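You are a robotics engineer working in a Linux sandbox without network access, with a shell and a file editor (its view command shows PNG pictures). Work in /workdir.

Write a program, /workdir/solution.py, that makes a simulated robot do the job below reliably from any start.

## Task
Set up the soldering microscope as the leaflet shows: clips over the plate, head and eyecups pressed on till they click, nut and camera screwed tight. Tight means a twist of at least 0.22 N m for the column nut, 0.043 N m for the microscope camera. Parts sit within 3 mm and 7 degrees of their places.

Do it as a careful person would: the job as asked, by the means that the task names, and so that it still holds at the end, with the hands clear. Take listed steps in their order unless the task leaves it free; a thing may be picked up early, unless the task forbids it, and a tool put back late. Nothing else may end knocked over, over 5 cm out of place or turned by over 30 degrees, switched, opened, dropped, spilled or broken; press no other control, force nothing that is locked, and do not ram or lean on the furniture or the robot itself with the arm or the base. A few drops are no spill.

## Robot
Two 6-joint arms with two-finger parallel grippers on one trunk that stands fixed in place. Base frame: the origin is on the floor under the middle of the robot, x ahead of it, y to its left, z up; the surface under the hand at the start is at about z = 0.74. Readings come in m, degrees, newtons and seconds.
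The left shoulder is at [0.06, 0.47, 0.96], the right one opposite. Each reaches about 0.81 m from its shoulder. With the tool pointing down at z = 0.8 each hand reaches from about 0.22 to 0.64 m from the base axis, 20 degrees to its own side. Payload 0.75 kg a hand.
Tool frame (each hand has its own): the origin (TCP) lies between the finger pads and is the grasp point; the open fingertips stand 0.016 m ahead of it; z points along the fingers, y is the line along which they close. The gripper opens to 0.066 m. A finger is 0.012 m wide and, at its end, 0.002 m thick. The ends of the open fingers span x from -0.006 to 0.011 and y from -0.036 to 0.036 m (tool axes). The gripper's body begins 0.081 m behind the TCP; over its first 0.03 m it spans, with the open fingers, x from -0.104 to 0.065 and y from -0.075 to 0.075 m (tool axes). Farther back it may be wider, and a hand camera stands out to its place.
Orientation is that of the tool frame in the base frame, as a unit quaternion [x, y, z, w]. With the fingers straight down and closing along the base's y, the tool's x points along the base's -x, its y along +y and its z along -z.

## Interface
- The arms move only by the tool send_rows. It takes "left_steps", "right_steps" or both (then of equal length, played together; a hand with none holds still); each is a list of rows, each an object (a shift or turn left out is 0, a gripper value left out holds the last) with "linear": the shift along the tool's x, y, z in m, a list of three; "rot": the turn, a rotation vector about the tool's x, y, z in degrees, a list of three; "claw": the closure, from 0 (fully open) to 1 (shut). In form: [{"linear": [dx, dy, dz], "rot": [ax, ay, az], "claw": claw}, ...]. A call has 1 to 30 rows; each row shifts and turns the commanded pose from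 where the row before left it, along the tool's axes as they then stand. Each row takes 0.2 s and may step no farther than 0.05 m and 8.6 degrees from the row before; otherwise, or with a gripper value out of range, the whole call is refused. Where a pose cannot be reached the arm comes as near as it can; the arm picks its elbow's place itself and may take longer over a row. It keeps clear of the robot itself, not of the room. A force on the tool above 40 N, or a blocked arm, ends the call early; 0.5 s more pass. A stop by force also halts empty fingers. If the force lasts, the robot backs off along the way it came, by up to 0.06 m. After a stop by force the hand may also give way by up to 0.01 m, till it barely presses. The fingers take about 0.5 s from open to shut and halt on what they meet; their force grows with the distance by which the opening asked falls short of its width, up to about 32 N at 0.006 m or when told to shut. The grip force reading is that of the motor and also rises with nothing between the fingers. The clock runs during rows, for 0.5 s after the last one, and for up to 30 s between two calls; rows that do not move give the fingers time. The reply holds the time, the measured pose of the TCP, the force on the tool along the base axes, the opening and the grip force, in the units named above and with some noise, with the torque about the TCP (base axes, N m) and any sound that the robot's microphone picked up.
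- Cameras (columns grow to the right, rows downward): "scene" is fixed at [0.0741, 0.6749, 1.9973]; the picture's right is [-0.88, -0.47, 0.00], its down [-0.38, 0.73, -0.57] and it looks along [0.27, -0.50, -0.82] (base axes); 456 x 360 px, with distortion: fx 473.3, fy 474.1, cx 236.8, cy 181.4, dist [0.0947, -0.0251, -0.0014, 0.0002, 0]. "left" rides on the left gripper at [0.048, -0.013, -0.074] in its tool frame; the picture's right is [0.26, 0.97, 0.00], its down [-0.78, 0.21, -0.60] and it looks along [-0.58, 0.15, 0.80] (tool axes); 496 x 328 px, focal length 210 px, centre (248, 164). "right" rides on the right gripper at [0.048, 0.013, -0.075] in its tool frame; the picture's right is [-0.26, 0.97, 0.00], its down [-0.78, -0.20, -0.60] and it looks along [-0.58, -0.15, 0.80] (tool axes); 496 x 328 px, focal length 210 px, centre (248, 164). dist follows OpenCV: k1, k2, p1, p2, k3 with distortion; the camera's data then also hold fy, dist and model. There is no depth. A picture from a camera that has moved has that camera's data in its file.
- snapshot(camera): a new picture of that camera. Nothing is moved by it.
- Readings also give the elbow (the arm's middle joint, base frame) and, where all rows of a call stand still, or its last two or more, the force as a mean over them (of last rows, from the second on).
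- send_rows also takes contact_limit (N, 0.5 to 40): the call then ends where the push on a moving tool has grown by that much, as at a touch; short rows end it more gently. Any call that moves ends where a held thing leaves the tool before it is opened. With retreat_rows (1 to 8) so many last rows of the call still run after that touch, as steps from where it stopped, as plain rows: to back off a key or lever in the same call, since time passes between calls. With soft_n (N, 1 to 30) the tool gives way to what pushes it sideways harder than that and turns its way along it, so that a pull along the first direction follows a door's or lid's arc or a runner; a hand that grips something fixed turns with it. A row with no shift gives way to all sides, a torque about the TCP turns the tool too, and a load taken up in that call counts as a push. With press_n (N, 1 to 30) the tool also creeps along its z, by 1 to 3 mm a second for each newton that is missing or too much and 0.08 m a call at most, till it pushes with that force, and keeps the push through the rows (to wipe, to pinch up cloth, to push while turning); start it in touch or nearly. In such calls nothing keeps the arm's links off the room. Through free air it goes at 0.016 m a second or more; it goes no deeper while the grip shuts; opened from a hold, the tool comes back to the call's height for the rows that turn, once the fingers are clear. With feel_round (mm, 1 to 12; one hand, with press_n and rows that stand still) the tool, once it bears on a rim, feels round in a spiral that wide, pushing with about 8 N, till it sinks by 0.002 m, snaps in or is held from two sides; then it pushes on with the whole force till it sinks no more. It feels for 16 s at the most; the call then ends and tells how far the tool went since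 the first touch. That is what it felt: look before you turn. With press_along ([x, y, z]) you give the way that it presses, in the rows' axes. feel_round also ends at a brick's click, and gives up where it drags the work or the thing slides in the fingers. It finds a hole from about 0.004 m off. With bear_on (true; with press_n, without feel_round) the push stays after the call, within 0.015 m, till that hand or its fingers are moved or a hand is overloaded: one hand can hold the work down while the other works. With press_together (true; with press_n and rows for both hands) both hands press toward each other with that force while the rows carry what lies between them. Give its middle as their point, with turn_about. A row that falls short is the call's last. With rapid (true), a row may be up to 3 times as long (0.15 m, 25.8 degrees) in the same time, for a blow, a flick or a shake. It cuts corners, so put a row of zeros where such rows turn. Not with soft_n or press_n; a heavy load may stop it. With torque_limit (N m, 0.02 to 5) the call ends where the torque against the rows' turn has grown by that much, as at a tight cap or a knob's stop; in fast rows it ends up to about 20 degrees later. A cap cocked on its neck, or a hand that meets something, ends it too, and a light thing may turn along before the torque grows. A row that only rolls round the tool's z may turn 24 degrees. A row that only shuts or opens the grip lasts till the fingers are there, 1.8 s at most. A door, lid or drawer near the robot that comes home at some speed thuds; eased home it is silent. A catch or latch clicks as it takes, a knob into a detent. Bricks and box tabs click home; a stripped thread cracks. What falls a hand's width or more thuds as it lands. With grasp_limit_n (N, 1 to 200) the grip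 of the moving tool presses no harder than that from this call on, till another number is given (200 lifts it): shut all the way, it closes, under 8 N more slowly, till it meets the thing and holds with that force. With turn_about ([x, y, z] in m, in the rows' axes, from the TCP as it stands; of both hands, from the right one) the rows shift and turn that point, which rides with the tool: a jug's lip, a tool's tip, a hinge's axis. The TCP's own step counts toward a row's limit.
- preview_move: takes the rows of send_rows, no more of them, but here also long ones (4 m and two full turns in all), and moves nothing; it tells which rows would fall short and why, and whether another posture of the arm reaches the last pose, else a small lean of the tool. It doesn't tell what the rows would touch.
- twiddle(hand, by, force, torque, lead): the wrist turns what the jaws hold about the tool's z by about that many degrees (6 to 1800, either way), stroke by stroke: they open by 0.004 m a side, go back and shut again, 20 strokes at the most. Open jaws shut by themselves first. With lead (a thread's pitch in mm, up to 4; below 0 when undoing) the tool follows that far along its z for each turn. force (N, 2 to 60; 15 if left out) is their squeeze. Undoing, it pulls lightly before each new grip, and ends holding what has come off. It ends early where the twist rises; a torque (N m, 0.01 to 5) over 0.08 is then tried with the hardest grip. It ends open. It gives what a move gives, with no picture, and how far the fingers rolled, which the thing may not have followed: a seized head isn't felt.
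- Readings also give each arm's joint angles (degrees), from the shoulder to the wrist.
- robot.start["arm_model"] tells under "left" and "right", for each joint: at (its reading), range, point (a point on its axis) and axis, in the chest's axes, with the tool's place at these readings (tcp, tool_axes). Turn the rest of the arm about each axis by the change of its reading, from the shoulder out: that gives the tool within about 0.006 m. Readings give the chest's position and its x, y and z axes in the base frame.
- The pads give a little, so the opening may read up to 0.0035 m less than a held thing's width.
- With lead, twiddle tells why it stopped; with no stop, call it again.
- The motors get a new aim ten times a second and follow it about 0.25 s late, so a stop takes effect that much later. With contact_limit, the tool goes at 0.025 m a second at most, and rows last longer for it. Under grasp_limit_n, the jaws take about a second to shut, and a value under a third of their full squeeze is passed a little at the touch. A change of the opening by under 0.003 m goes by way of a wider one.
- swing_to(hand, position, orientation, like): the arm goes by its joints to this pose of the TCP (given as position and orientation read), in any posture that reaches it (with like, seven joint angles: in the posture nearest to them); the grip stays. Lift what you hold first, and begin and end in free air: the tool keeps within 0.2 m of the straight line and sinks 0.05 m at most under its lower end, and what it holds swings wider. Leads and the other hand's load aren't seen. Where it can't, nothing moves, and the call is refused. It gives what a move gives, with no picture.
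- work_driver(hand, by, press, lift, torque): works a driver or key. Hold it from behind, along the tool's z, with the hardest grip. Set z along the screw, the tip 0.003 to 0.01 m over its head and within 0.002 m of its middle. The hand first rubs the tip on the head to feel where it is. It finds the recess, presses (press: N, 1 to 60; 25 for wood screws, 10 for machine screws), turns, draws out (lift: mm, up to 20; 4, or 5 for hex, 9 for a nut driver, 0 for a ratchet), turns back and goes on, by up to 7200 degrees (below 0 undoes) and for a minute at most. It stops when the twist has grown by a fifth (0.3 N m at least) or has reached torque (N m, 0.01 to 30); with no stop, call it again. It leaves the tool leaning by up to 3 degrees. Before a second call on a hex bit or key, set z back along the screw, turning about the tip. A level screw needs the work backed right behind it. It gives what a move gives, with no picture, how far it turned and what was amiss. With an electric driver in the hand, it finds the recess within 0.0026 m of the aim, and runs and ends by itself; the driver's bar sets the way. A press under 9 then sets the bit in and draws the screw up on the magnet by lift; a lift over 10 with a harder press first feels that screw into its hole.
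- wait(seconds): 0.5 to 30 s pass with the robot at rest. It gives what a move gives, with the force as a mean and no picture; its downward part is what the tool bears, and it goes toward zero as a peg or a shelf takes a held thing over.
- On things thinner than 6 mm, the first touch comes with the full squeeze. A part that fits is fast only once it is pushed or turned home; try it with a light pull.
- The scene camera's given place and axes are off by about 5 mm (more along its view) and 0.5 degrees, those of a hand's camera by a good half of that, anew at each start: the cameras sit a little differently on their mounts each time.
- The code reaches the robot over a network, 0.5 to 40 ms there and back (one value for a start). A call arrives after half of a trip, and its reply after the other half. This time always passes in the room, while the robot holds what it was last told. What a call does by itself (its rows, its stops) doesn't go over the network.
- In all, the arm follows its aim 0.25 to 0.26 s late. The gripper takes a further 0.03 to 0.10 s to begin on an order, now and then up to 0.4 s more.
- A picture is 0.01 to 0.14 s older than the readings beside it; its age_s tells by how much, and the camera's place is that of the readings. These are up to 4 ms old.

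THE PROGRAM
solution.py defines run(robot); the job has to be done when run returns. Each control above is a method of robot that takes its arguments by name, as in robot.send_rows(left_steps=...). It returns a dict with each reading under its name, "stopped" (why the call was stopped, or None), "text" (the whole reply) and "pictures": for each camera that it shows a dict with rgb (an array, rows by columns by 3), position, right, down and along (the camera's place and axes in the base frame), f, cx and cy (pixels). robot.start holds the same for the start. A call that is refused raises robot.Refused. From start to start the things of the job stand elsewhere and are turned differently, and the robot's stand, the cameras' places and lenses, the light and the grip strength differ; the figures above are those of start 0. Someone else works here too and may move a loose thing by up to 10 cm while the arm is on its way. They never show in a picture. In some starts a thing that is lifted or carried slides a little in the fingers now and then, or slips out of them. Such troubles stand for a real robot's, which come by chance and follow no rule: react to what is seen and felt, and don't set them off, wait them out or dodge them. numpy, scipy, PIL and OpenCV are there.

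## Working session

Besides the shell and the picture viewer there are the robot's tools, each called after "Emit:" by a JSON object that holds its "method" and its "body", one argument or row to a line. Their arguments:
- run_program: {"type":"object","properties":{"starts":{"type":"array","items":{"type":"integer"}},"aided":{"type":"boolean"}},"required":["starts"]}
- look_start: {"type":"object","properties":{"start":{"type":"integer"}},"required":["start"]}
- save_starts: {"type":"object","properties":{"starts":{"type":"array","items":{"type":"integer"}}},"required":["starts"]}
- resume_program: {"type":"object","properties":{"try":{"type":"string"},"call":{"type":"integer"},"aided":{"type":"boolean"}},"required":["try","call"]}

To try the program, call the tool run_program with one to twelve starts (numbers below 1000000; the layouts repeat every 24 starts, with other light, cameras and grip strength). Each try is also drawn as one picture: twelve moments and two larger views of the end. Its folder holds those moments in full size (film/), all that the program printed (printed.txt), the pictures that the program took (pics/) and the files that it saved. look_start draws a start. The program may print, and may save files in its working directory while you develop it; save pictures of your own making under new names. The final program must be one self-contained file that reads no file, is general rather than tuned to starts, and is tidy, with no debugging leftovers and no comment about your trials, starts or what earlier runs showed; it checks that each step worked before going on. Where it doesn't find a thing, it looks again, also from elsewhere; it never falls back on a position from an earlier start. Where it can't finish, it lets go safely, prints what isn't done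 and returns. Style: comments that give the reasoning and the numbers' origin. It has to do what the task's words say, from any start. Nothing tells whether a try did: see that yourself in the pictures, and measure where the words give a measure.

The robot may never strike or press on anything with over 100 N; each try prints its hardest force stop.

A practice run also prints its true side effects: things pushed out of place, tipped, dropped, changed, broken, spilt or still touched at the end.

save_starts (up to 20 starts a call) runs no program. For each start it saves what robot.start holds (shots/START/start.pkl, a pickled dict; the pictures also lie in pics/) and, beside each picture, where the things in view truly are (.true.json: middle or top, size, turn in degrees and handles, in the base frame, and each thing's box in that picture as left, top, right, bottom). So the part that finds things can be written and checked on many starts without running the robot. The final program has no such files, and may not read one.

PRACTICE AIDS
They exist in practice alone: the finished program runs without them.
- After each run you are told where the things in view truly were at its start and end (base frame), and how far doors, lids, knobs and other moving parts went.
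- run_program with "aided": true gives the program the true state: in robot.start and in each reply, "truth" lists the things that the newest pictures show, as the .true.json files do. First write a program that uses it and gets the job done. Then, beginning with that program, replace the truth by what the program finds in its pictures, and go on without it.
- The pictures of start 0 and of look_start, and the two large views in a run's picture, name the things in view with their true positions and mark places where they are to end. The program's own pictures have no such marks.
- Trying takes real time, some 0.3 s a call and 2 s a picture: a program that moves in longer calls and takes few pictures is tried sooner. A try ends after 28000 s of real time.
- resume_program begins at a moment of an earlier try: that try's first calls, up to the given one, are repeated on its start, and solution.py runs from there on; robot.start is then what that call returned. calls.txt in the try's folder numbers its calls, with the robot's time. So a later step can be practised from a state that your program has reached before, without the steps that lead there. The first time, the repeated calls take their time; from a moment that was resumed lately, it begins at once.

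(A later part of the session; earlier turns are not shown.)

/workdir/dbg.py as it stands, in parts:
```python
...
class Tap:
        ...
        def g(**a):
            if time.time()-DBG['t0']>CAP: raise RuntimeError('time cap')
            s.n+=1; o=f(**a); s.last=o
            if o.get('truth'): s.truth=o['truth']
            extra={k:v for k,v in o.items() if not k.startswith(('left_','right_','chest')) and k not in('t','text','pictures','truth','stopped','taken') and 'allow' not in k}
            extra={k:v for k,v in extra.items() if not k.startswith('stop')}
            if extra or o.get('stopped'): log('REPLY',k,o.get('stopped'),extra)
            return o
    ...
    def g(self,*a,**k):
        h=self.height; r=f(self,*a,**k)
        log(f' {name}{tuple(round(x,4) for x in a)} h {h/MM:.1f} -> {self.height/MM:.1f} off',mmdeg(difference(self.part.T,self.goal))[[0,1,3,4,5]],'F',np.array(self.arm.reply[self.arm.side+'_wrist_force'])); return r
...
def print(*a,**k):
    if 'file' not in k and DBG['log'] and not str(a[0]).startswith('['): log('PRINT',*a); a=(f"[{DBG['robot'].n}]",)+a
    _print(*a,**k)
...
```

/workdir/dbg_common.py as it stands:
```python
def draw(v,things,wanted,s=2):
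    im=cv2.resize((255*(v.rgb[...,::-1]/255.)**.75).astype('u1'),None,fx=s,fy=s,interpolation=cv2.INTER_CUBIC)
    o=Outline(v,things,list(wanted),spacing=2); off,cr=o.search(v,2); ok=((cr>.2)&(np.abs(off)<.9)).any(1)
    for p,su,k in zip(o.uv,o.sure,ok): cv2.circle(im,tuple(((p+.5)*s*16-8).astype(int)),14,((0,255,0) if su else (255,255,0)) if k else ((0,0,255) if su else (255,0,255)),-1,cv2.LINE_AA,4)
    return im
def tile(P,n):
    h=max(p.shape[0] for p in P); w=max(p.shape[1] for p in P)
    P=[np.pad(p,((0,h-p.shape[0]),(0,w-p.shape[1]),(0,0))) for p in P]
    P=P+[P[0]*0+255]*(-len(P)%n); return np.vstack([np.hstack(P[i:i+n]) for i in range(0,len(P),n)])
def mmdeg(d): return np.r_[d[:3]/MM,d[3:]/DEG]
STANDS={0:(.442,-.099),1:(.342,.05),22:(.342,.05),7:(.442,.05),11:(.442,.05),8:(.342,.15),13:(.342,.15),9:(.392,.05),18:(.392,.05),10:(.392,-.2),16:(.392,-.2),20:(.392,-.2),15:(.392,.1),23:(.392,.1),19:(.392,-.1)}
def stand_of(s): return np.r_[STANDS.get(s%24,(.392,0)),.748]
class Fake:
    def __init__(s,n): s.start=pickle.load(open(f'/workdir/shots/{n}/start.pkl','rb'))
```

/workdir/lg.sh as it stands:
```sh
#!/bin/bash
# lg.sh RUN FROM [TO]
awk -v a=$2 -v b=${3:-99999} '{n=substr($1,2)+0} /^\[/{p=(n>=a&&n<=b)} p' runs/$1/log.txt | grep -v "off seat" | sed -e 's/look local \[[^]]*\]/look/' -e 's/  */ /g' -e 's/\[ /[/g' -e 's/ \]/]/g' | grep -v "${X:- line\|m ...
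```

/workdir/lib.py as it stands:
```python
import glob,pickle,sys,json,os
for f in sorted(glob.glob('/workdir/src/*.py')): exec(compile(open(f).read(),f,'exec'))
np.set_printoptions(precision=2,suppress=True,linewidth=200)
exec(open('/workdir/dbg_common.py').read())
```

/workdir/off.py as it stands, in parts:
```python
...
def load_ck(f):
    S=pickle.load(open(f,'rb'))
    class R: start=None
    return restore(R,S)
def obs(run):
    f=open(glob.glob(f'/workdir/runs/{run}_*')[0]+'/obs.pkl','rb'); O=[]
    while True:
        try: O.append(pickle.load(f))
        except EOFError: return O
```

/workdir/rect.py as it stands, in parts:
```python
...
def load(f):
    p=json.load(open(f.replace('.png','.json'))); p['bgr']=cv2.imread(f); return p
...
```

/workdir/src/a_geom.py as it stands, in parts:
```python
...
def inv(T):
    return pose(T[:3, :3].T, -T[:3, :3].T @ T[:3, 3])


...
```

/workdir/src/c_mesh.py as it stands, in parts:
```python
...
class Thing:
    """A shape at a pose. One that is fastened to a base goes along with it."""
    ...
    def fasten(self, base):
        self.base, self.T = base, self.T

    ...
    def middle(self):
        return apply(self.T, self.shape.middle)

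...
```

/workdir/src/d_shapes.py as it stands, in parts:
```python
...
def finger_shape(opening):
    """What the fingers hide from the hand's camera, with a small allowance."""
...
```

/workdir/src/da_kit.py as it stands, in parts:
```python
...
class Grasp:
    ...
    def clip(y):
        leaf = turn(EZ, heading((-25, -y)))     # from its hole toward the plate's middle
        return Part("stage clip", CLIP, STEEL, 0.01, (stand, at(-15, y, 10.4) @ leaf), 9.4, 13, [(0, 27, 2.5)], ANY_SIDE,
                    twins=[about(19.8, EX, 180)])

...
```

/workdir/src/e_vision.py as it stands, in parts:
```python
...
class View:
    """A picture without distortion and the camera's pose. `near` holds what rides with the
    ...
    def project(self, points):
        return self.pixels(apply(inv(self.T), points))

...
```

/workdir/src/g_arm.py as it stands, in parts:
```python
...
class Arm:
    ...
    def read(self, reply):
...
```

```bash
cd /workdir && for r in 047_start8 047_start2 047_start16; do echo == $r; grep -h "STROKE\|PRINT\|GIVEN" runs/$r/log.txt | cut -c1-220; done
```

```text
== 047_start8
[100] PRINT Trying again: the fingers do not get round the stage plate.
[213] PRINT Trying again: the fingers do not get round the stage clip.
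[416] STROKE left lean 0 360->160 push 0 h 7.1 [36.7 36.7 36.7 36.4 36.4 36.4 36.4 36.4] [-4.  3.  6.  1.  6.  2. 10.  3.] [105.0]
[427] STROKE left lean 0 360->160 push 0 h 7.2 [36.1 36.1 36.1 36.1 36.1 35.8 35.8 35.8] [1. 6. 5. 4. 9. 3. 1. 1.] [-94.0]
[438] STROKE left lean 0 360->160 push 0 h 6.7 [36.9 36.9 36.9 36.9 36.9 36.9 36.9 36.9] [-4.  5.  1.  5.  2.  7.  2. -1.] [65.0]
[450] STROKE left lean 0 360->160 push 0 h 5.9 [34.8 34.6 34.6 34.6 34.6 34.5 34.5 34.5] [-3.  4.  4.  5.  9.  5.  6.  9.] [-134.0]
[462] STROKE left lean 0 360->160 push 0 h 5.2 [37.3 37.3 37.3 37.3 37.3 37.3 37.3 37.3] [ 1.  3.  8.  6. -3.  2.  5.  7.] [26.0]
[474] STROKE left lean 0 360->160 push 0 h 4.4 [34.3 34.3 34.3 34.3 34.4 34.4 34.4 34.4] [-1.  7.  5.  5.  3.  7.  4. -1.] [-176.0]
[485] STROKE left lean 0 360->160 push 0 h 3.8 [37. 37. 37. 37. 37. 37. 37. 37.] [-1.  1.  7.  1.  4.  5.  8.  5.] [-17.0]
[496] STROKE left lean 0 360->160 push 0 h 3.4 [35.2 35.1 35.1 34.9 34.9 34.8 34.8 34.8] [-2.  1.  3.  9.  1.  6.  4.  8.] [139.0]
[508] STROKE left lean 0 360->160 push 0 h 2.7 [37.1 37.1 37.1 37.1 37.1 37.1 37.1 37.1] [-2.  5.  4.  3.  0.  5.  5.  5.] [-61.0]
[519] STROKE left lean 0 360->160 push 0 h 2.0 [35.4 35.4 34.9 34.9 34.8 34.8 34.6 34.4] [-4.  2.  4.  2. 11.  3.  4.  9.] [93.0]
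[530] STROKE left lean 0 360->160 push 0 h 1.4 [37.1 37.1 37.1 37.1 37.1 37.1 37.1 37.1] [ 0.  7.  8.  9.  4.  6.  7. 12.] [-108.0]
[541] STROKE left lean 0 360->160 push 0 h 0.2 [35.  35.1 37.3 35.8 34.4 34.4 28.4 22.4] [-1. 52. 25. 62. 16. 18. 34. 37.] [-155.0]
[544] PRINT Trying again: the fingers missed the column nut.
[556] PRINT Trying again: the fingers missed the column nut.
[568] PRINT Trying again: the fingers missed the column nut.
[580] PRINT Trying again: the fingers missed the column nut.
[593] PRINT Trying again: the fingers missed the column nut.
[605] PRINT Trying again: the fingers missed the column nut.
[618] PRINT Trying again: the fingers missed the column nut.
[631] PRINT Trying again: the fingers missed the column nut.
[643] PRINT Trying again: the fingers missed the column nut.
[655] PRINT Trying again: the fingers missed the column nut.
[667] PRINT Trying again: the fingers missed the column nut.
[667] GIVEN UP column nut the fingers missed the column nut
== 047_start2
[131] PRINT Trying again: no hand can take the stage clip where it lies.
[131] PRINT Trying again: no hand can take the stage clip where it lies.
[131] PRINT Trying again: no hand can take the stage clip where it lies.
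[131] PRINT Trying again: no hand can take the stage clip where it lies.
[131] PRINT Trying again: no hand can take the stage clip where it lies.
[131] PRINT Trying again: no hand can take the stage clip where it lies.
[131] PRINT Trying again: no hand can take the stage clip where it lies.
[131] PRINT Trying again: no hand can take the stage clip where it lies.
[131] PRINT Trying again: no hand can take the stage clip where it lies.
[131] PRINT Trying again: no hand can take the stage clip where it lies.
[131] PRINT Trying again: no hand can take the stage clip where it lies.
[131] PRINT Trying again: no hand can take the stage clip where it lies.
[131] GIVEN UP stage clip no hand can take the stage clip where it lies
[309] PRINT Trying again: the focus arm is not where it was.
[460] PRINT Trying again: the column nut sticks.
[483] PRINT Trying again: the column nut sticks.
[572] PRINT Trying again: the fingers do not get round the column nut.
[590] STROKE left lean 30 10->-110 push 0 h 7.6 [35.9 34.5 34.5 34.3 34.3] [ 2. 13.  6.  8. 12.] [2.0]
[599] STROKE left lean 30 10->-110 push 0 h 7.6 [36.8 36.8 36.2 36.2 36.5] [-9. 11.  6.  6.  8.] [-122.0]
[608] STROKE left lean 30 10->-110 push 0 h 6.8 [37.6 37.6 37.6 37.6 37.6] [-16.  10.   4.  10.  14.] [116.0]
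[617] STROKE left lean 30 10->-110 push 0 h 6.8 [35.7 34.6 34.6 34.7 34.7] [11. 10.  5. 10. 12.] [1.0]
[625] STROKE left lean 30 10->-110 push 0 h 6.3 [36.2 36.5 36.5 35.9 36. ] [17. 10.  4. 11. 13.] [-124.0]
[633] STROKE left lean 30 10->-110 push 0 h 6.0 [37.2 37.2 36.9 34.7 34.7] [-5. 11.  0.  9.  7.] [136.0]
[642] STROKE left lean 30 10->-110 push 0 h 5.6 [36.2 36.2 36.2 36.2 36.2] [ 9. 11.  4.  8.  9.] [15.0]
[651] STROKE left lean 30 10->-110 push 0 h 5.2 [37.3 37.3 37.  37.  37. ] [-2.  9.  1.  9. 11.] [-107.0]
[660] STROKE left lean 30 10->-110 push 0 h 4.9 [34.6 34.5 34.6 34.5 34.5] [ 7.  8.  5.  9. 10.] [137.0]
[668] STROKE left lean 30 10->-110 push 0 h 4.3 [36.8 36.8 36.8 36.8 36.7] [14. 11.  3.  7. 11.] [17.0]
[676] STROKE left lean 30 10->-110 push 0 h 3.9 [37.  37.  36.9 36.9 36.8] [ 5. 10.  2. 10.  6.] [-102.0]
[684] STROKE left lean 30 10->-110 push 0 h 3.4 [34.3 34.3 34.3 34.3 34.3] [10. 10.  2. 11.  7.] [138.0]
[692] STROKE left lean 30 10->-110 push 0 h 3.1 [36.5 36.5 36.5 36.5 36.5] [ 7.  6.  6. 10. 13.] [16.0]
[700] STROKE left lean 30 10->-110 push 0 h 2.6 [36.8 36.8 36.3 34.5 34.2] [-12.  11.   5.  10.  10.] [-88.0]
[708] STROKE left lean 30 10->-110 push 0 h 2.2 [36.6 36.6 36.6 36.6 36.6] [-1. 11.  3.  8.  8.] [149.0]
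[716] STROKE left lean 30 10->-110 push 0 h 1.9 [37.4 37.4 37.4 36.6 36.6] [-10.  12.   6.   9.  11.] [33.0]
[725] STROKE left lean 30 10->-110 push 0 h 1.6 [34.3 34.3 34.3 34.3 34.3] [ 5. 15.  1. 10. 12.] [-88.0]
[734] STROKE left lean 30 10->-110 push 0 h 1.1 [36.7 36.8 36.5 35.8 35.2] [11. 18.  0. 10. 13.] [143.0]
[742] STROKE left lean 30 10->-110 push 0 h 0.4 [37.  37.  37.  37.3 34.6] [13. 10.  9. 22. 11.] [49.0]
[751] STROKE left lean 30 10->-110 push 0 h 0.1 [37.  34.7 36.6 34.5 36.4] [ 4. 16. 40. 17. 36.] [22.0]
[760] STROKE left lean 30 10->-110 push 0 h 0.1 [36.1 36.5 33.8 32.8 24.3] [ 6. 40. 44. 18.  4.] [14.0]
[764] PRINT Trying again: the fingers missed the column nut.
[777] PRINT Trying again: the fingers missed the column nut.
[791] PRINT Trying again: the fingers do not get round the column nut.
[807] PRINT Trying again: the left arm was stopped: stopped in row 2 (left hand): the held thing left the tool; the commanded pose is now the measured one.
[822] PRINT Trying again: the fingers do not get round the column nut.
[838] PRINT Trying again: the fingers missed the column nut.
[852] PRINT Trying again: the fingers do not get round the column nut.
[852] GIVEN UP column nut the fingers do not get round the column nut
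== 047_start16
[142] PRINT Trying again: the stage clip is not where it was.
[428] PRINT Trying again: the column nut does not go in.
[460] PRINT Trying again: the column nut does not go in.
[539] STROKE right lean 0 205->5 push 0 h 7.0 [34.3 34.3 34.3 34.3 34.3 34.3 34.3 34.3] [0. 4. 6. 3. 4. 5. 4. 4.] [-108.0]
[550] STROKE right lean 0 205->5 push 0 h 6.2 [37.1 37.1 37.1 37.1 37.1 37.1 37.1 37.1] [5. 2. 6. 5. 3. 4. 5. 9.] [54.0]
[561] STROKE right lean 0 205->5 push 0 h 5.5 [35.2 35.2 35.2 35.2 35.2 35.3 35.3 35.3] [0. 3. 6. 3. 6. 9. 6. 5.] [-147.0]
[572] STROKE right lean 0 205->5 push 0 h 5.0 [36.5 36.6 36.6 36.6 36.6 36.6 36.6 36.6] [-2.  2.  6.  4.  4.  3.  7.  5.] [15.0]
[583] STROKE right lean 0 205->5 push 0 h 4.4 [36.4 36.4 36.4 36.4 36.4 36.4 36.4 36.4] [6. 6. 1. 6. 3. 7. 3. 0.] [175.0]
[594] STROKE right lean 0 205->5 push 0 h 3.6 [35.2 35.3 34.9 34.8 34.8 34.3 34.8 34.8] [2. 6. 5. 4. 7. 3. 6. 6.] [-20.0]
[605] STROKE right lean 0 205->5 push 0 h 2.8 [37.1 37.1 37.1 37.1 37.1 37.1 37.1 37.1] [4. 6. 7. 5. 2. 3. 3. 9.] [141.0]
[616] STROKE right lean 0 205->5 push 0 h 2.0 [34.9 34.9 35.  35.  34.4 34.4 34.3 34.3] [5. 5. 0. 6. 4. 2. 7. 5.] [-61.0]
[627] STROKE right lean 0 205->5 push 0 h 1.4 [37.  37.  36.6 36.6 36.6 36.6 36.6 36.6] [-3.  1.  8.  5.  6.  8.  6.  5.] [101.0]
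[638] STROKE right lean 0 205->5 push 0 h 0.5 [36.2 36.2 36.2 36.2 36.2 36.2 36.2 36.2] [8. 7. 3. 3. 2. 8. 4. 5.] [-99.0]
[649] STROKE right lean 0 205->5 push 0 h 0.0 [36.3 36.3 36.2 36.2 36.2 36.  36.  36.1] [-4.  1.  8.  0.  8.  5.  9.  8.] [65.0]
[660] STROKE right lean 0 205->5 push 0 h -0.6 [37.2 37.2 37.2 35.4 34.2 33.1 29.5 30.6] [ 2.  9. 23.  9. 51. 58. 20.  1.] [-16.0]
[664] PRINT Trying again: the fingers missed the column nut.
[677] PRINT Trying again: the fingers do not get round the column nut.
[690] PRINT Trying again: the fingers do not get round the column nut.
[703] PRINT Trying again: the fingers do not get round the column nut.
[716] PRINT Trying again: the fingers do not get round the column nut.
[729] PRINT Trying again: the fingers do not get round the column nut.
[742] PRINT Trying again: the fingers do not get round the column nut.
[755] PRINT Trying again: the fingers do not get round the column nut.
[755] GIVEN UP column nut the fingers do not get round the column nut
```

```bash
cd /workdir && X="mass" ./lg.sh 047_start16 290 440 | cut -c1-190
```

```text
[290] look stand [0.2 0.1 -0.2] 0.72 | held 0.63/182 d[-0.3 -0.1 0.9 0.2 -0.4 0.3] truth-me [0.5 -0.3 0.5] tilt 7/7
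[293] look stand [0.3 0. -0.1] 0.87 | held 0.71/181 d[-0.2 0.1 0.1 0. 1.5 -0.4] truth-me [-0.2 -0.2 1.] tilt 0/1
[294] line 14 miss [-0.2 -0.4 -0.1 -0. 0.3 0.] F [-0.7 -1.1 2.3]
[295] look stand [0.2 0.1 -0.1] 0.80 | held 0.66/186 d[0.2 -0.2 -0. -0.1 0.4 0.2] truth-me [-0.3 -0.2 -0.1] tilt 1/1
[296] line 6 miss [0.5 -0.1 0.5 -0. 0.2 0.] F [1.4 1. 4.]
[297] line 10 miss [0.1 0.8 0.8 -0.3 0.3 0.1] F [0.5 0.6 3.7]
[297] touch() h 18.6 -> 4.7 off [-0.2 0.6 -0.3 0.3 0.1] F [0.5 0.6 3.7]
[297] enter() h 18.6 -> 4.7 off [-0.2 0.6 -0.3 0.3 0.1] F [0.5 0.6 3.7]
[298] line 8 miss [1. 0.6 3.4 -0. -0.1 0.2] F [-0.8 -1.1 14.]
[299] look stand [0.2 0. -0.1] 0.70 | held 0.75/181 d[0.1 -0.1 -0. -0.1 1.5 -0.4] truth-me [0.3 -0.2 1.1] tilt 1/1
[299] lower() h 4.7 -> 0.2 off [-0. 0.8 0.4 1.3 0.6] F [-0.8 -1.1 14.]
[300] grip 29.0 -> 28.6 0.1 [0.4 -0.4 -0. -0.1 -0.1 -0.2]
[301] line 12 miss [0.7 0.7 0.6 0.1 -0.1 -0.2] F [0.6 0.6 -5.7]
[302] line 27 miss [0.3 0.2 0.9 0.2 0.1 0.1] F [0.8 0.3 -6.7]
[303] look stand [0.2 0.1 -0.] 0.76 | stage clip 0.77/156 d[-0.9 -0.2 -0.3 -0.7 0.6 -0.] truth-me [0.1 -0.2 1.5] tilt 1/2
[303] settle stage clip [0.7 -0.1 1.9 0.8]
[303] CHECKPOINT stage clip real 784s cpu 181s
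[303] PLAN long spacer right cost 8.5 lean 75 final True 0s
[307] grip 66.0 -> 65.7 0.1 [-1.1 -0.8 -1.3 -0.1 0.3 -0.]
[308] look stand [-0. 0.1 0.] 0.72 | long spacer 0.82/149 d[-0.6 -0.3 0.3 -0.4 -1.6 -0.2] truth-me [0.8 0.2 0.8] tilt 90/92
[309] line 26 miss [2. 0.9 3.2 0.4 -0.4 0.4] F [1.7 0. 3.]
[310] look stand [-0.2 0.1 0.] 0.72 | long spacer 0.90/328 d[-0. 0.3 -0.9 0.2 0.5 0.2] truth-me [0.9 0. 1.3] tilt 90/91
[311] grip 58.0 -> 57.4 0.1 [-0.7 0.6 -0.7 0.1 0.1 0.1]
[312] line 15 miss [-0.2 0.4 -1.5 0.1 -0.1 -0.1] F [-10.2 -7.2 3.]
[313] line 7 miss [0.3 -0.1 0.3 -0. 0. -0.3] F [-10. -6. 2.5]
[314] grip 0.0 -> 33.0 27.1 [0.3 0.2 0.2 0.1 -0. 0.1]
[315] line 30 miss [-1. -0.2 -3. -0.2 0.5 0.1] F [1.1 1.2 -6.2]
[316] look stand [-0.1 0.1 0.] 0.63 | held 0.67/219 d[0.2 -0. -1.7 0.3 -2.7 -0.2] truth-me [0.8 0.2 0.6] tilt 91/88
[319] look stand [-0.1 0.1 0.] 0.00 | held 0.73/216 d[-0.3 0. 0.8 0.1 1.1 -0.2] truth-me [-0.3 -1.6 -0.5] tilt 179/1
[320] line 13 miss [0.5 -0.3 -0.1 -0.2 -0. -0.] F [-0.5 0.8 2.1]
[321] look stand [-0.1 0.1 0.] 0.00 | held 0.74/216 d[0. -0. -0. 0. -0. 0.] truth-me [-0.7 -1.7 -0.4] tilt 180/0
[322] line 5 miss [0.2 -0.4 0.2 0.1 -0. -0.1] F [0.7 -0.6 2.8]
[323] line 9 miss [0.2 0.9 0.6 0.1 0. -0.2] F [0.6 -0.8 2.7]
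[323] touch() h 145.1 -> 131.4 off [0.2 1.1 0.1 0. -0.2] F [0.6 -0.8 2.7]
[323] enter() h 145.1 -> 131.4 off [0.2 1.1 0.1 0. -0.2] F [0.6 -0.8 2.7]
[324] line 122 miss [-0.2 0.9 0.7 0.2 -0.2 -0.3] F [-5.8 -1. 3.3]
[325] line 13 miss [0.6 0.9 3.6 0.5 -0.2 0.1] F [-7.4 -1.5 8.4]
[326] look stand [0. 0.2 0.] 0.74 | held 0.68/207 d[0.2 0.4 -0.1 0.7 -0.6 -0.6] truth-me [-0.2 -0.7 0.1] tilt 180/1
[326] lower() h 131.4 -> 0.6 off [0.6 1.3 1.1 -1.1 -0.2] F [-7.4 -1.5 8.4]
[327] grip 50.0 -> 50.1 0.1 [-0.2 -0.3 -0.2 -0.1 -0. 0.2]
[328] line 12 miss [-0.8 -0.6 -1.4 -0.4 -0.2 0.3] F [6.8 1.8 -7.2]
[329] line 28 miss [-0.4 -1.1 -1.3 -0.1 -0.2 0.2] F [6.4 0.5 -6.6]
[330] look stand [0. 0.3 0.] 0.70 | long spacer 0.96/145 d[-0.2 0.4 -0.2 -1. 1. 0.] truth-me [-0.7 -1.8 -0.7] tilt 180/0
[330] settle long spacer [1.6 0.4 0.1 -0.3]
[330] CHECKPOINT long spacer real 833s cpu 185s
[330] PLAN focus arm right cost 9.9 lean -45 final True 2s
[334] grip 66.0 -> 66.1 0.0 [-0.2 1. 1.5 -0. 0.2 0.1]
[335] look stand [0. 0.3 0.] 0.00 | focus arm 0.77/967 d[-0.1 0.8 -0.7 0.6 0.5 0.4] truth-me [-0.3 0. -0.6] tilt 0/0
[336] line 27 miss [0.8 -0.1 1.3 0.2 -0.1 -0.2] F [-6. -10.7 2.4]
[337] look stand [0. 0.3 0.] 0.00 | focus arm 0.76/1901 d[0.1 -0.1 0.1 -0.1 -0.2 -0.1] truth-me [-0.3 -0. -0.5] tilt 0/0
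[338] line 12 miss [0.5 0.2 -0.1 0. 0.2 0.2] F [-6.7 -12.8 3.8]
[339] line 8 miss [1.1 0.6 0.2 0.2 0.1 0.1] F [-6.5 -13.9 2.6]
[340] grip 0.0 -> 43.3 27.3 [0. 0.3 0.4 0.4 -0. -0.3]
[342] look stand [0. 0.3 0.] 0.00 | held 0.56/741 d[-0.4 0. -0.6 -1. 0.9 -1.1] truth-me [0.2 -0.4 0.] tilt 2/3
[346] look stand [0.1 0.3 0.] 0.76 | held 0.56/849 d[0.2 -0.1 -0.1 0.2 0.1 0.3] truth-me [-0.5 0.2 -0.3] tilt 1/0
[347] line 13 miss [1. 1.2 -0.4 -0.2 -0.2 0.1] F [-0.5 0.4 -0.4]
[348] look stand [0.2 0.3 0.] 0.80 | held 0.57/853 d[-0. 0. 0. 0.1 0.1 0.1] truth-me [-0.1 0.6 -0.3] tilt 1/0
[349] line 5 miss [1.3 -0.7 0.3 -0.1 -0.2 0.2] F [-0.5 0.5 0.3]
[350] line 9 miss [1.2 0.1 4. -0.3 -0.4 0.2] F [-2.4 -0.3 6.5]
[350] touch() h 69.8 -> 59.8 off [1.4 -0.1 -0.3 -0.4 0.2] F [-2.4 -0.3 6.5]
[351] stir(3.0, 0.002) h 59.8 -> 52.4 off [-4. -1.1 0.5 1.5 -0.6] F [-2.4 -5.2 -3.2]
[351] enter() h 69.8 -> 52.4 off [-4. -1.1 0.5 1.5 -0.6] F [-2.4 -5.2 -3.2]
[352] line 44 miss [-0.8 -0.6 -0.1 -0.1 0.2 -0.3] F [0. -0.5 -0.4]
[353] line 12 miss [0.1 -0.4 4.1 -0.1 -0.3 -0.1] F [-7.1 -0.8 8.6]
[354] look stand [0.1 0.2 -0.1] 0.70 | held 0.61/757 d[-0.1 -0. 0. -0.1 0.5 0.] truth-me [-0.2 -0.1 0.1] tilt 1/1
[354] lower() h 52.4 -> 0.9 off [0.3 -0.3 -0.2 -0.8 -0.] F [-7.1 -0.8 8.6]
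[355] grip 60.6 -> 60.6 0.1 [-0.7 0. -0.7 0.4 0.3 -0.3]
[356] line 12 miss [-0.4 -0. -0.4 0.2 0.5 -0.5] F [5.9 4.9 -3.9]
[357] line 28 miss [-0.9 -0.5 0.9 0.4 0.4 -0.2] F [5.6 6.6 -3.5]
[358] look stand [0.3 0.1 -0.1] 0.66 | focus arm 0.74/883 d[-0.1 0.3 -0.2 -0.2 0.1 0.1] truth-me [-0.2 -0.3 -0.9] tilt 1/1
[358] settle focus arm [0.1 0.8 0.8 0.]
[358] CHECKPOINT focus arm real 894s cpu 192s
[358] PLAN red collar right cost 4.1 lean 10 final True 0s
[362] grip 66.0 -> 66.0 0.0 [0.9 0.5 3. 0.1 -0.2 0.]
[363] look stand [0. 0.2 -0.1] 0.64 | red collar 0.62/296 d[0.2 -0.1 0.7 -3. 0.7 0.1] truth-me [-0.1 -0.2 -0.6] tilt 21/22
[364] line 29 miss [2.8 1.2 3.5 0.5 -0.7 -0.3] F [-5.9 -2.7 2.9]
[365] look stand [-0.1 0.5 -0.1] 0.67 | red collar 0.65/678 d[0.2 -0.3 -1.3 1. -1. 0.] truth-me [-0.2 0.2 0.7] tilt 21/21
[366] grip 58.2 -> 58.4 0.1 [1.8 1. 4.5 -0. -0.2 0.]
[367] line 23 miss [0.4 1. -1.3 0.3 0.1 0.3] F [18.4 9.3 -5.7]
[368] line 2 miss [-0.7 -1.3 0.1 -0.4 0.1 -0.2] F [1.2 0.3 -4.5]
[369] line 8 miss [-0.9 -1.4 0.5 -0.3 0.4 -0.1] F [-3.7 -1.6 2.8]
[370] line 2 miss [0.8 -0.1 -1.2 0. -0.4 -0.1] F [17.9 8.5 -5.7]
[371] grip 0.0 -> 33.1 26.7 [0.1 0.2 2.6 0. 0.1 0.]
[372] line 30 miss [-0.4 -0.1 -0.2 -0. 0.3 0.3] F [3. 0.9 -4.9]
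[373] look stand [-0.1 0.5 -0.1] 0.70 | held 0.68/356 d[-0.1 -0.2 0.3 -0.9 0.4 -0.5] truth-me [-0. 0.4 0.4] tilt 22/22
[376] look stand [0.3 0.4 -0.2] 0.47 | held 0.64/438 d[0.3 0.1 1.2 0.3 -0.7 0.1] truth-me [-0.4 0.4 -0.3] tilt 2/1
[377] line 12 miss [0.6 0.5 0.5 0.1 -0.3 -0.1] F [0.3 1.2 4.]
[378] look stand [0.3 0.2 -0.2] 0.46 | held 0.63/438 d[-0.1 -0. 0.1 0.2 -0.1 0.1] truth-me [-0.9 -0.1 0.8] tilt 1/0
[379] line 6 miss [0.3 0.5 0.7 -0.1 -0.1 -0.1] F [5.1 4.3 1.4]
[380] line 10 miss [-0.1 0.2 0.1 -0.1 -0. 0.] F [0.5 0.4 3.8]
[380] touch() h 20.3 -> 5.8 off [-0.1 0.1 -0.1 -0. 0.] F [0.5 0.4 3.8]
[380] enter() h 20.3 -> 5.8 off [-0.1 0.1 -0.1 -0. 0.] F [0.5 0.4 3.8]
[381] line 9 miss [0.9 0.3 2.5 -0.1 -0. 0.1] F [1.5 1.9 10.4]
[382] look stand [0.8 0.2 -0.2] 0.54 | held 0.62/378 d[0.2 -0. -0.3 -0.1 0.6 -0.1] truth-me [-0.1 0.2 0.4] tilt 0/0
[382] lower() h 5.8 -> -0.3 off [-0.1 0.2 0.1 0.5 0.3] F [1.5 1.9 10.4]
[383] grip 50.2 -> 50.2 0.2 [-0.2 0.4 0.1 0.1 -0. 0.]
[384] line 12 miss [-0.2 -0.1 -0.9 0. 0. -0.] F [2.4 1.7 -4.9]
[385] line 29 miss [-0.3 -0.3 -0.4 -0. -0. 0.] F [1.8 0. -5.1]
[386] look stand [0.6 0.4 -0.2] 0.64 | red collar 0.66/311 d[-1.1 -0.4 0.6 4.4 -0.2 1.7] truth-me [-0. 1.1 -0.2] tilt 1/4
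[386] settle red collar [1. 0.3 4.4 2.]
[386] CHECKPOINT red collar real 942s cpu 196s
[386] PLAN column nut right cost 5.2 lean 40 final True 1s
[389] grip 66.0 -> 65.8 0.0 [0.5 0.3 0.5 0.1 -0.2 -0.2]
[390] look stand [0.6 0.4 -0.2] 0.00 | column nut 0.64/127 d[0.2 0.7 -0.5 0.3 0.2 -0.5] truth-me [-0.5 -0.5 0.2] tilt 0/0
[391] line 26 miss [-0.9 -0.1 0.2 -0. 0. 0.1] F [-7.2 -10.9 2.4]
[392] look stand [0.6 0.4 -0.2] 0.00 | column nut 0.64/274 d[0.1 0.2 -0.1 -0.2 0.1 0.9] truth-me [-0.6 -0.8 0.2] tilt 0/0
[393] grip 61.4 -> 60.8 0.1 [-0.1 -0.3 -0.7 0.1 0. 0.]
[394] line 13 miss [-0.3 -0.6 1.1 0. 0.1 -0.2] F [-7.4 -11.7 2.5]
[395] line 9 miss [0.1 0.1 -0.3 0.1 0.1 -0.3] F [-7.5 -11.6 3.3]
[396] grip 0.0 -> 34.2 27.1 [-0.2 0.2 0.4 -0.2 0. 0.2]
[397] line 30 miss [-0.6 -1.3 -3.6 -0.6 0.2 0.2] F [5. 8.2 -7.5]
[398] look stand [0.6 0.4 -0.2] 0.00 | held 0.79/129 d[-2.3 -0.4 3.6 0.4 -1.2 -0.5] truth-me [-2.9 -3.6 1.5] tilt 0/1
[401] look stand [0.4 0.4 -0.3] 0.51 | held 0.72/131 d[-0.2 -0.3 0.7 -0.3 -0.5 0.2] truth-me [-0.5 -5.9 1.8] tilt 1/1
[402] line 12 miss [0.3 -0.8 -1.3 -0.2 0. 0.1] F [1. 0.4 2.8]
[403] look stand [0.4 0.5 -0.3] 0.49 | held 0.73/129 d[0. -0. 0.1 0.1 0.2 -0.1] truth-me [-0.8 -5.2 2.1] tilt 2/1
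[404] line 5 miss [-0. 0.4 -1.4 -0.1 -0. -0.1] F [0.9 0.6 2.1]
[405] line 8 miss [0.3 0.4 3.4 0.4 -0.2 0.] F [0.9 -0.6 7.]
[405] touch() h 21.7 -> 11.6 off [0.4 0.5 0.4 -0.2 0.] F [0.9 -0.6 7.]
[406] stir(3.0, 0.002) h 11.6 -> 11.8 off [-0.2 -2.4 -1.3 -0.7 0.7] F [9. 3.5 3.2]
[407] line 11 miss [0.1 0.5 1.7 -0.2 -0.3 0.2] F [0.1 1.2 -4.5]
[408] look stand [0.5 0.6 -0.4] 0.50 | held 0.74/129 d[-0.1 -0.1 0.1 0.1 -0. -0.2] truth-me [-0.9 -5.8 2.5] tilt 1/1
[409] line 7 miss [0.4 -0.3 -0.3 0.2 -0.1 -0.1] F [1.1 0.7 2.9]
[410] line 9 miss [1.2 0.4 3.5 0.2 -0.1 -0.2] F [1.2 -0.1 8.2]
[410] touch() h 24.3 -> 11.7 off [1.3 0.5 0.2 -0.1 -0.2] F [1.2 -0.1 8.2]
[411] stir(3.5, 0.0025) h 11.7 -> 11.9 off [0. -3.1 -1.2 -0.6 0.7] F [6.1 2.2 3.5]
[412] line 11 miss [0.1 -0.3 0.4 -0.2 -0.3 0.2] F [2.3 0.7 -5.2]
[413] look stand [0.4 0.7 -0.5] 0.43 | held 0.71/131 d[-0.1 -0. 0.1 -0.1 -0.1 0.1] truth-me [-1.6 -5.8 2.9] tilt 1/0
[414] line 6 miss [1. -0.6 -0.1 -0.3 -0.1 0.1] F [0.7 -0.8 2.1]
[415] line 9 miss [1.7 -0.1 3. 0.2 -0.3 -0.2] F [2.7 -1.1 8.5]
[415] touch() h 22.9 -> 11.3 off [1.9 -0. 0.2 -0.3 -0.2] F [2.7 -1.1 8.5]
[416] stir(4.0, 0.003) h 11.3 -> 11.8 off [-0.7 -3.8 -1.4 -1.1 1.] F [7.6 3.6 5.5]
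[417] line 11 miss [-0.3 -0.1 0.5 -0.1 -0. 0.] F [1.1 1.7 -5.6]
[418] look stand [0.4 0.7 -0.6] 0.42 | held 0.74/131 d[-0. -0. 0. -0. -0.3 0.] truth-me [-1. -5.2 2.7] tilt 1/0
[419] line 6 miss [0.2 0.1 0.7 -0.1 -0.1 -0.] F [0.7 0.4 3.6]
[420] line 10 miss [0.2 0.8 3. 0.5 0. 0.1] F [3. -0.1 8.]
[420] touch() h 23.2 -> 11.3 off [0.2 1. 0.5 0. 0.1] F [3. -0.1 8.]
[421] stir(4.5, 0.0035) h 11.3 -> 11.5 off [-0.6 -3.8 -1.6 -1. 1.3] F [6.6 3.7 5.7]
[422] line 11 miss [0.5 -0. 1.7 -0.1 -0.2 -0.1] F [1.2 1.1 -4.8]
[423] look stand [0.6 0.8 -0.6] 0.41 | held 0.74/131 d[0. -0. -0. 0.1 0.1 -0.1] truth-me [-1.1 -5.9 2.5] tilt 2/0
[424] line 7 miss [-0.7 0.5 0.3 0.2 -0. -0.2] F [0.3 -0.9 3.9]
[425] line 9 miss [-0.1 0.6 3.1 0.4 0. 0.1] F [0.8 -0.4 7.1]
[425] touch() h 24.4 -> 11.3 off [-0.1 0.8 0.4 0. 0.1] F [0.8 -0.4 7.1]
[426] stir(5.0, 0.004) h 11.3 -> 11.7 off [0.8 -4.1 -1.9 -1.4 1.] F [7.9 4.5 5.6]
[427] line 11 miss [0.8 -0.4 0.6 -0. -0.3 0.] F [0.9 1.2 -4.5]
[428] look stand [0.5 0.9 -0.7] 0.45 | held 0.74/131 d[-0. -0. 0.1 0.1 -0. -0.] truth-me [-1.4 -5.9 2.5] tilt 1/0
[428] PRINT Trying again: the column nut does not go in.
[430] look stand [0.4 0.9 -0.7] 0.43 | held 0.75/131 d[0. 0. -0. -0.2 -0.2 0.2] truth-me [-1.5 -5.9 2.7] tilt 1/0
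[433] look stand [0.5 1.1 -0.7] 0.41 | held 0.82/131 d[0.1 -0.2 0.1 0.1 -0.1 -0.1] truth-me [-5.9 -0.4 2.7] tilt 2/0
[434] line 12 miss [0.1 0.3 -0.1 -0. 0.1 0.3] F [0. 0.5 3.9]
[435] look stand [0.4 1.2 -0.8] 0.19 | held 0.82/129 d[-0. -0. 0. 0. 0. -0.] truth-me [-5.9 -1. 2.4] tilt 2/0
[436] line 5 miss [0.4 -0.3 0.3 -0.1 0.1 -0.2] F [0.4 0.7 2.9]
[437] line 9 miss [1.9 0.2 3.1 0. -0.2 -0.3] F [0.4 1.1 6.8]
[437] touch() h 22.4 -> 11.4 off [1.9 0.1 0. -0.2 -0.3] F [0.4 1.1 6.8]
[438] stir(3.0, 0.002) h 11.4 -> 11.1 off [0. -0. 0.6 0.5 -0.7] F [-4.8 -4.8 3.5]
[439] line 12 miss [0.2 0.7 0.4 0.3 0.1 -0.2] F [2. 0.8 -5.9]
[440] look stand [0.4 1.2 -0.9] 0.18 | held 0.82/129 d[-0. -0. 0. -0. -0.1 0.] truth-me [-5.9 -0.8 2.6] tilt 2/0
```

```bash
cd /workdir && ls runs/047_start16 | grep im_; cat off.py; tail -30 runs/047_start16/printed.txt | cut -c1-200
```

```text
im_110.jpg
im_140.jpg
im_192.jpg
im_225.jpg
im_259.jpg
im_293.jpg
im_303.jpg
im_330.jpg
im_358.jpg
im_386.jpg
im_423.jpg
im_460.jpg
im_512.jpg
im_573.jpg
im_671.jpg
im_725.jpg
im_761.jpg
from lib import *
import pickle,glob
_d=open('/workdir/dbg.py').read(); exec(_d[_d.index('def restore'):_d.index('def start_no')])
def load_ck(f):
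    S=pickle.load(open(f,'rb'))
    class R: start=None
    return restore(R,S)
def obs(run):
    f=open(glob.glob(f'/workdir/runs/{run}_*')[0]+'/obs.pkl','rb'); O=[]
    while True:
        try: O.append(pickle.load(f))
        except EOFError: return O
[86] survey [1.01, 0.84, 0.75, 1.04, 0.89, 0.88, 0.83, 0.97, 0.77, 0.81, 0.86, 0.92, 0.85, 0.68, 0.83, 0.86] 16
[142] Trying again: the stage clip is not where it was.
[428] Trying again: the column nut does not go in.
[460] Trying again: the column nut does not go in.
[664] Trying again: the fingers missed the column nut.
[677] Trying again: the fingers do not get round the column nut.
[690] Trying again: the fingers do not get round the column nut.
[703] Trying again: the fingers do not get round the column nut.
[716] Trying again: the fingers do not get round the column nut.
[729] Trying again: the fingers do not get round the column nut.
[742] Trying again: the fingers do not get round the column nut.
[755] Trying again: the fingers do not get round the column nut.
[755] GIVEN UP column nut the fingers do not get round the column nut
[761] END ['column nut', 'ring light', 'zoom body', 'microscope head', 'eyepiece', 'eyepiece', 'eyecup', 'eyecup', 'camera adapter', 'microscope camera'] real 1639s cpu 244s
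```

```bash
cd /workdir && cat > vo.py <<'E'
# vo.py RUN call call ... : raw picture and overlay of logged observations
from off import *
import sys
exec(open('dbg_common.py').read())
run=sys.argv[1]; ns=[int(a) for a in sys.argv[2:]]
f=open(f'/workdir/runs/{run}/obs.pkl','rb'); O=[]
while True:
    try: O.append(pickle.load(f))
    except EOFError: break
cks=sorted(glob.glob(f'runs/{run}/ck_*.pkl'),key=lambda s:int(s.split('_')[-1][:-4]))
job=load_ck(cks[0]); sc=job.scene; K=job.kit
def setup(o):
    for p in K: p.fasten(None)
    sc.stand.T=o['stand']; sc.parts=[]
    for p,(T,ins,m) in zip(K,o['parts']):
        p.T=T
        if m: p.fasten(p.parent)
        if ins: sc.parts.append(p)
    v=View.__new__(View); v.rgb,v.f,v.centre,v.T,v.info,v.prior=[o[k] for k in('rgb','f','centre','T','info','prior')]; v.size=np.array(v.rgb.shape[1::-1])
    v.near=[Thing(finger_shape(o['opening']),inv(o['mount']),'fingers')]
    held=None if o['held'] is None else K[o['held']]
    if held: v.near.append(Thing(held.shape,inv(o['mount'])@o['hold']))
    return v,held
if __name__=='__main__':
    P=[]
    for o in O:
        if o['n'] in ns:
            v,held=setup(o)
            raw=cv2.resize((255*(v.rgb[...,::-1]/255.)**.6).astype('u1'),None,fx=3,fy=3,interpolation=cv2.INTER_CUBIC)
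            im=draw(v,[t for t in sc.things if t is not held],[K[k] for k in o['loose']]+v.near[1:]+sc.marks+[p for p in sc.parts if p.mounted],3)
            P+=[raw[:750,350:1150],im[:750,350:1150]]
    cv2.imwrite('v/a.jpg',cv2.resize(tile(P,2 if len(P)<5 else 4),None,fx=1 if len(P)<5 else .6,fy=1 if len(P)<5 else .6,interpolation=cv2.INTER_AREA))
E
cat lib.py; python vo.py 047_start16 398 403
```

```text
import glob,pickle,sys,json,os
for f in sorted(glob.glob('/workdir/src/*.py')): exec(compile(open(f).read(),f,'exec'))
np.set_printoptions(precision=2,suppress=True,linewidth=200)
exec(open('/workdir/dbg_common.py').read())
```

View /workdir/v/a.jpg

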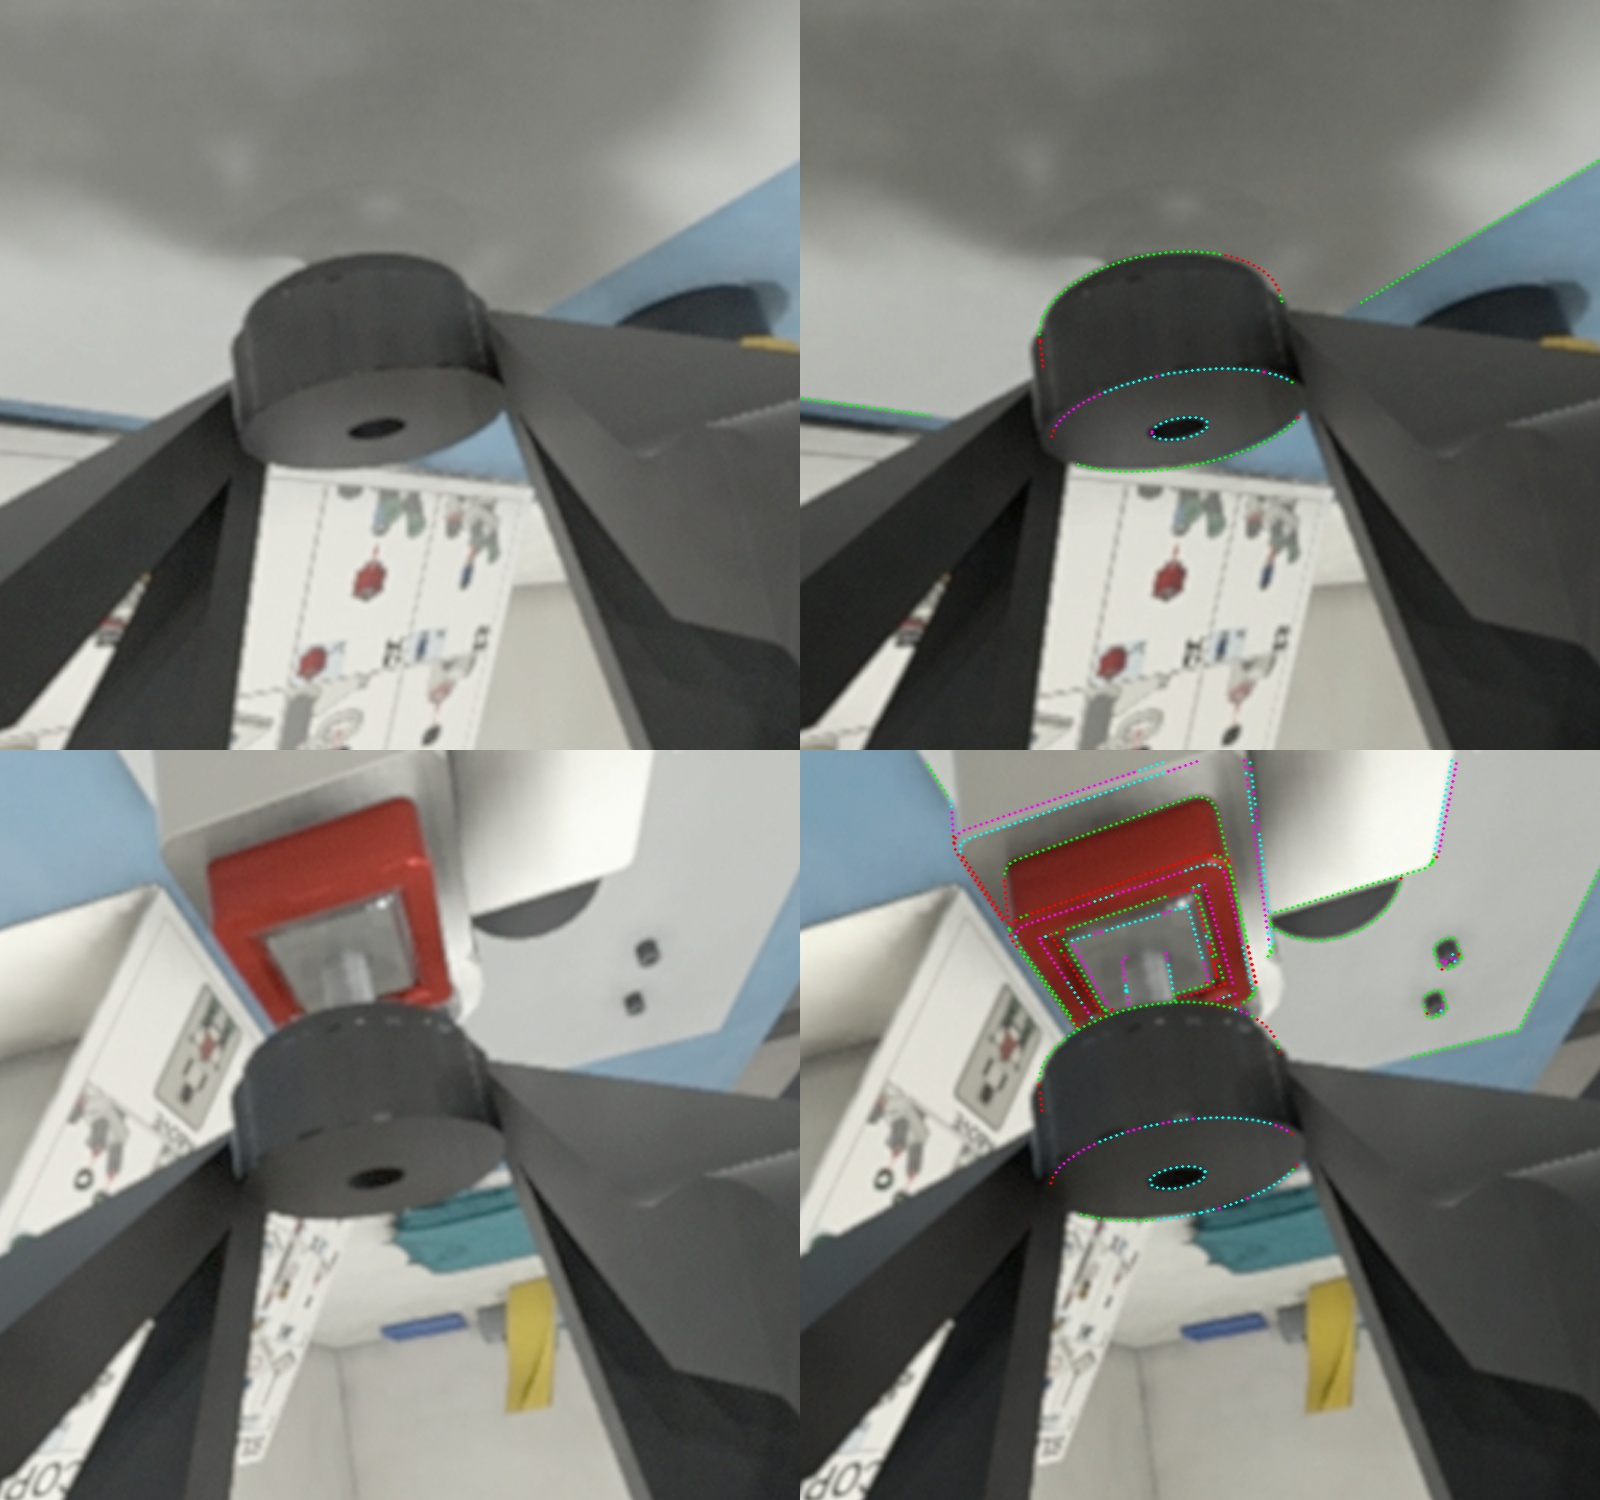

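```bash
cd /workdir && cat > t26.py <<'E'
import sys
from off import *
exec(open('vo.py').read().split("run=sys.argv")[0])
src=open('vo.py').read()
P=[]
for run,ns in (('047_start16',[392,398,521,541]),('047_start7',[365,371,376,388,431,580]),('047_start8',[380,386,391,407,418]),('047_start2',[592])):
    sys.argv=['x',run]; g={'__name__':'x'}; exec(src,g)
    print(run,[o['n'] for o in g['O'] if o['held']==6 or 6 in o['loose']][:22])
    for o in g['O']:
        if o['n'] in ns:
            v,held=g['setup'](o); nut=g['K'][6]
            c=v.project(nut.middle[None])[0]; x,y=c.astype(int); r=62
            im=np.pad(v.rgb,((r,r),(r,r),(0,0)))[y:y+2*r,x:x+2*r]
            im=cv2.resize((255*np.clip(im[...,::-1]/150.,0,1)**.7).astype('u1'),None,fx=3.2,fy=3.2,interpolation=cv2.INTER_CUBIC); cv2.putText(im,f"{run[9:]}:{o['n']}",(5,20),0,.6,(0,255,255),2); P.append(im)
cv2.imwrite('v/a.jpg',tile(P,4))
E
python t26.py
```

```text
047_start16 [390, 392, 398, 401, 403, 408, 413, 418, 423, 428, 430, 433, 435, 440, 445, 450, 455, 460, 462, 465, 467, 471]
047_start7 [364, 366, 373, 376, 378, 382, 386, 387, 388, 389, 393, 395, 400, 403, 405, 410, 414, 418, 420, 430, 438, 447]
047_start8 [378, 380, 386, 389, 391, 395, 399, 403, 405, 417, 428, 439, 451, 463, 475, 486, 497, 509, 520, 531, 542, 551]
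047_start2 [431, 433, 439, 442, 444, 449, 452, 455, 458, 462, 466, 468, 472, 475, 478, 481, 485, 489, 491, 495, 499, 525]
```

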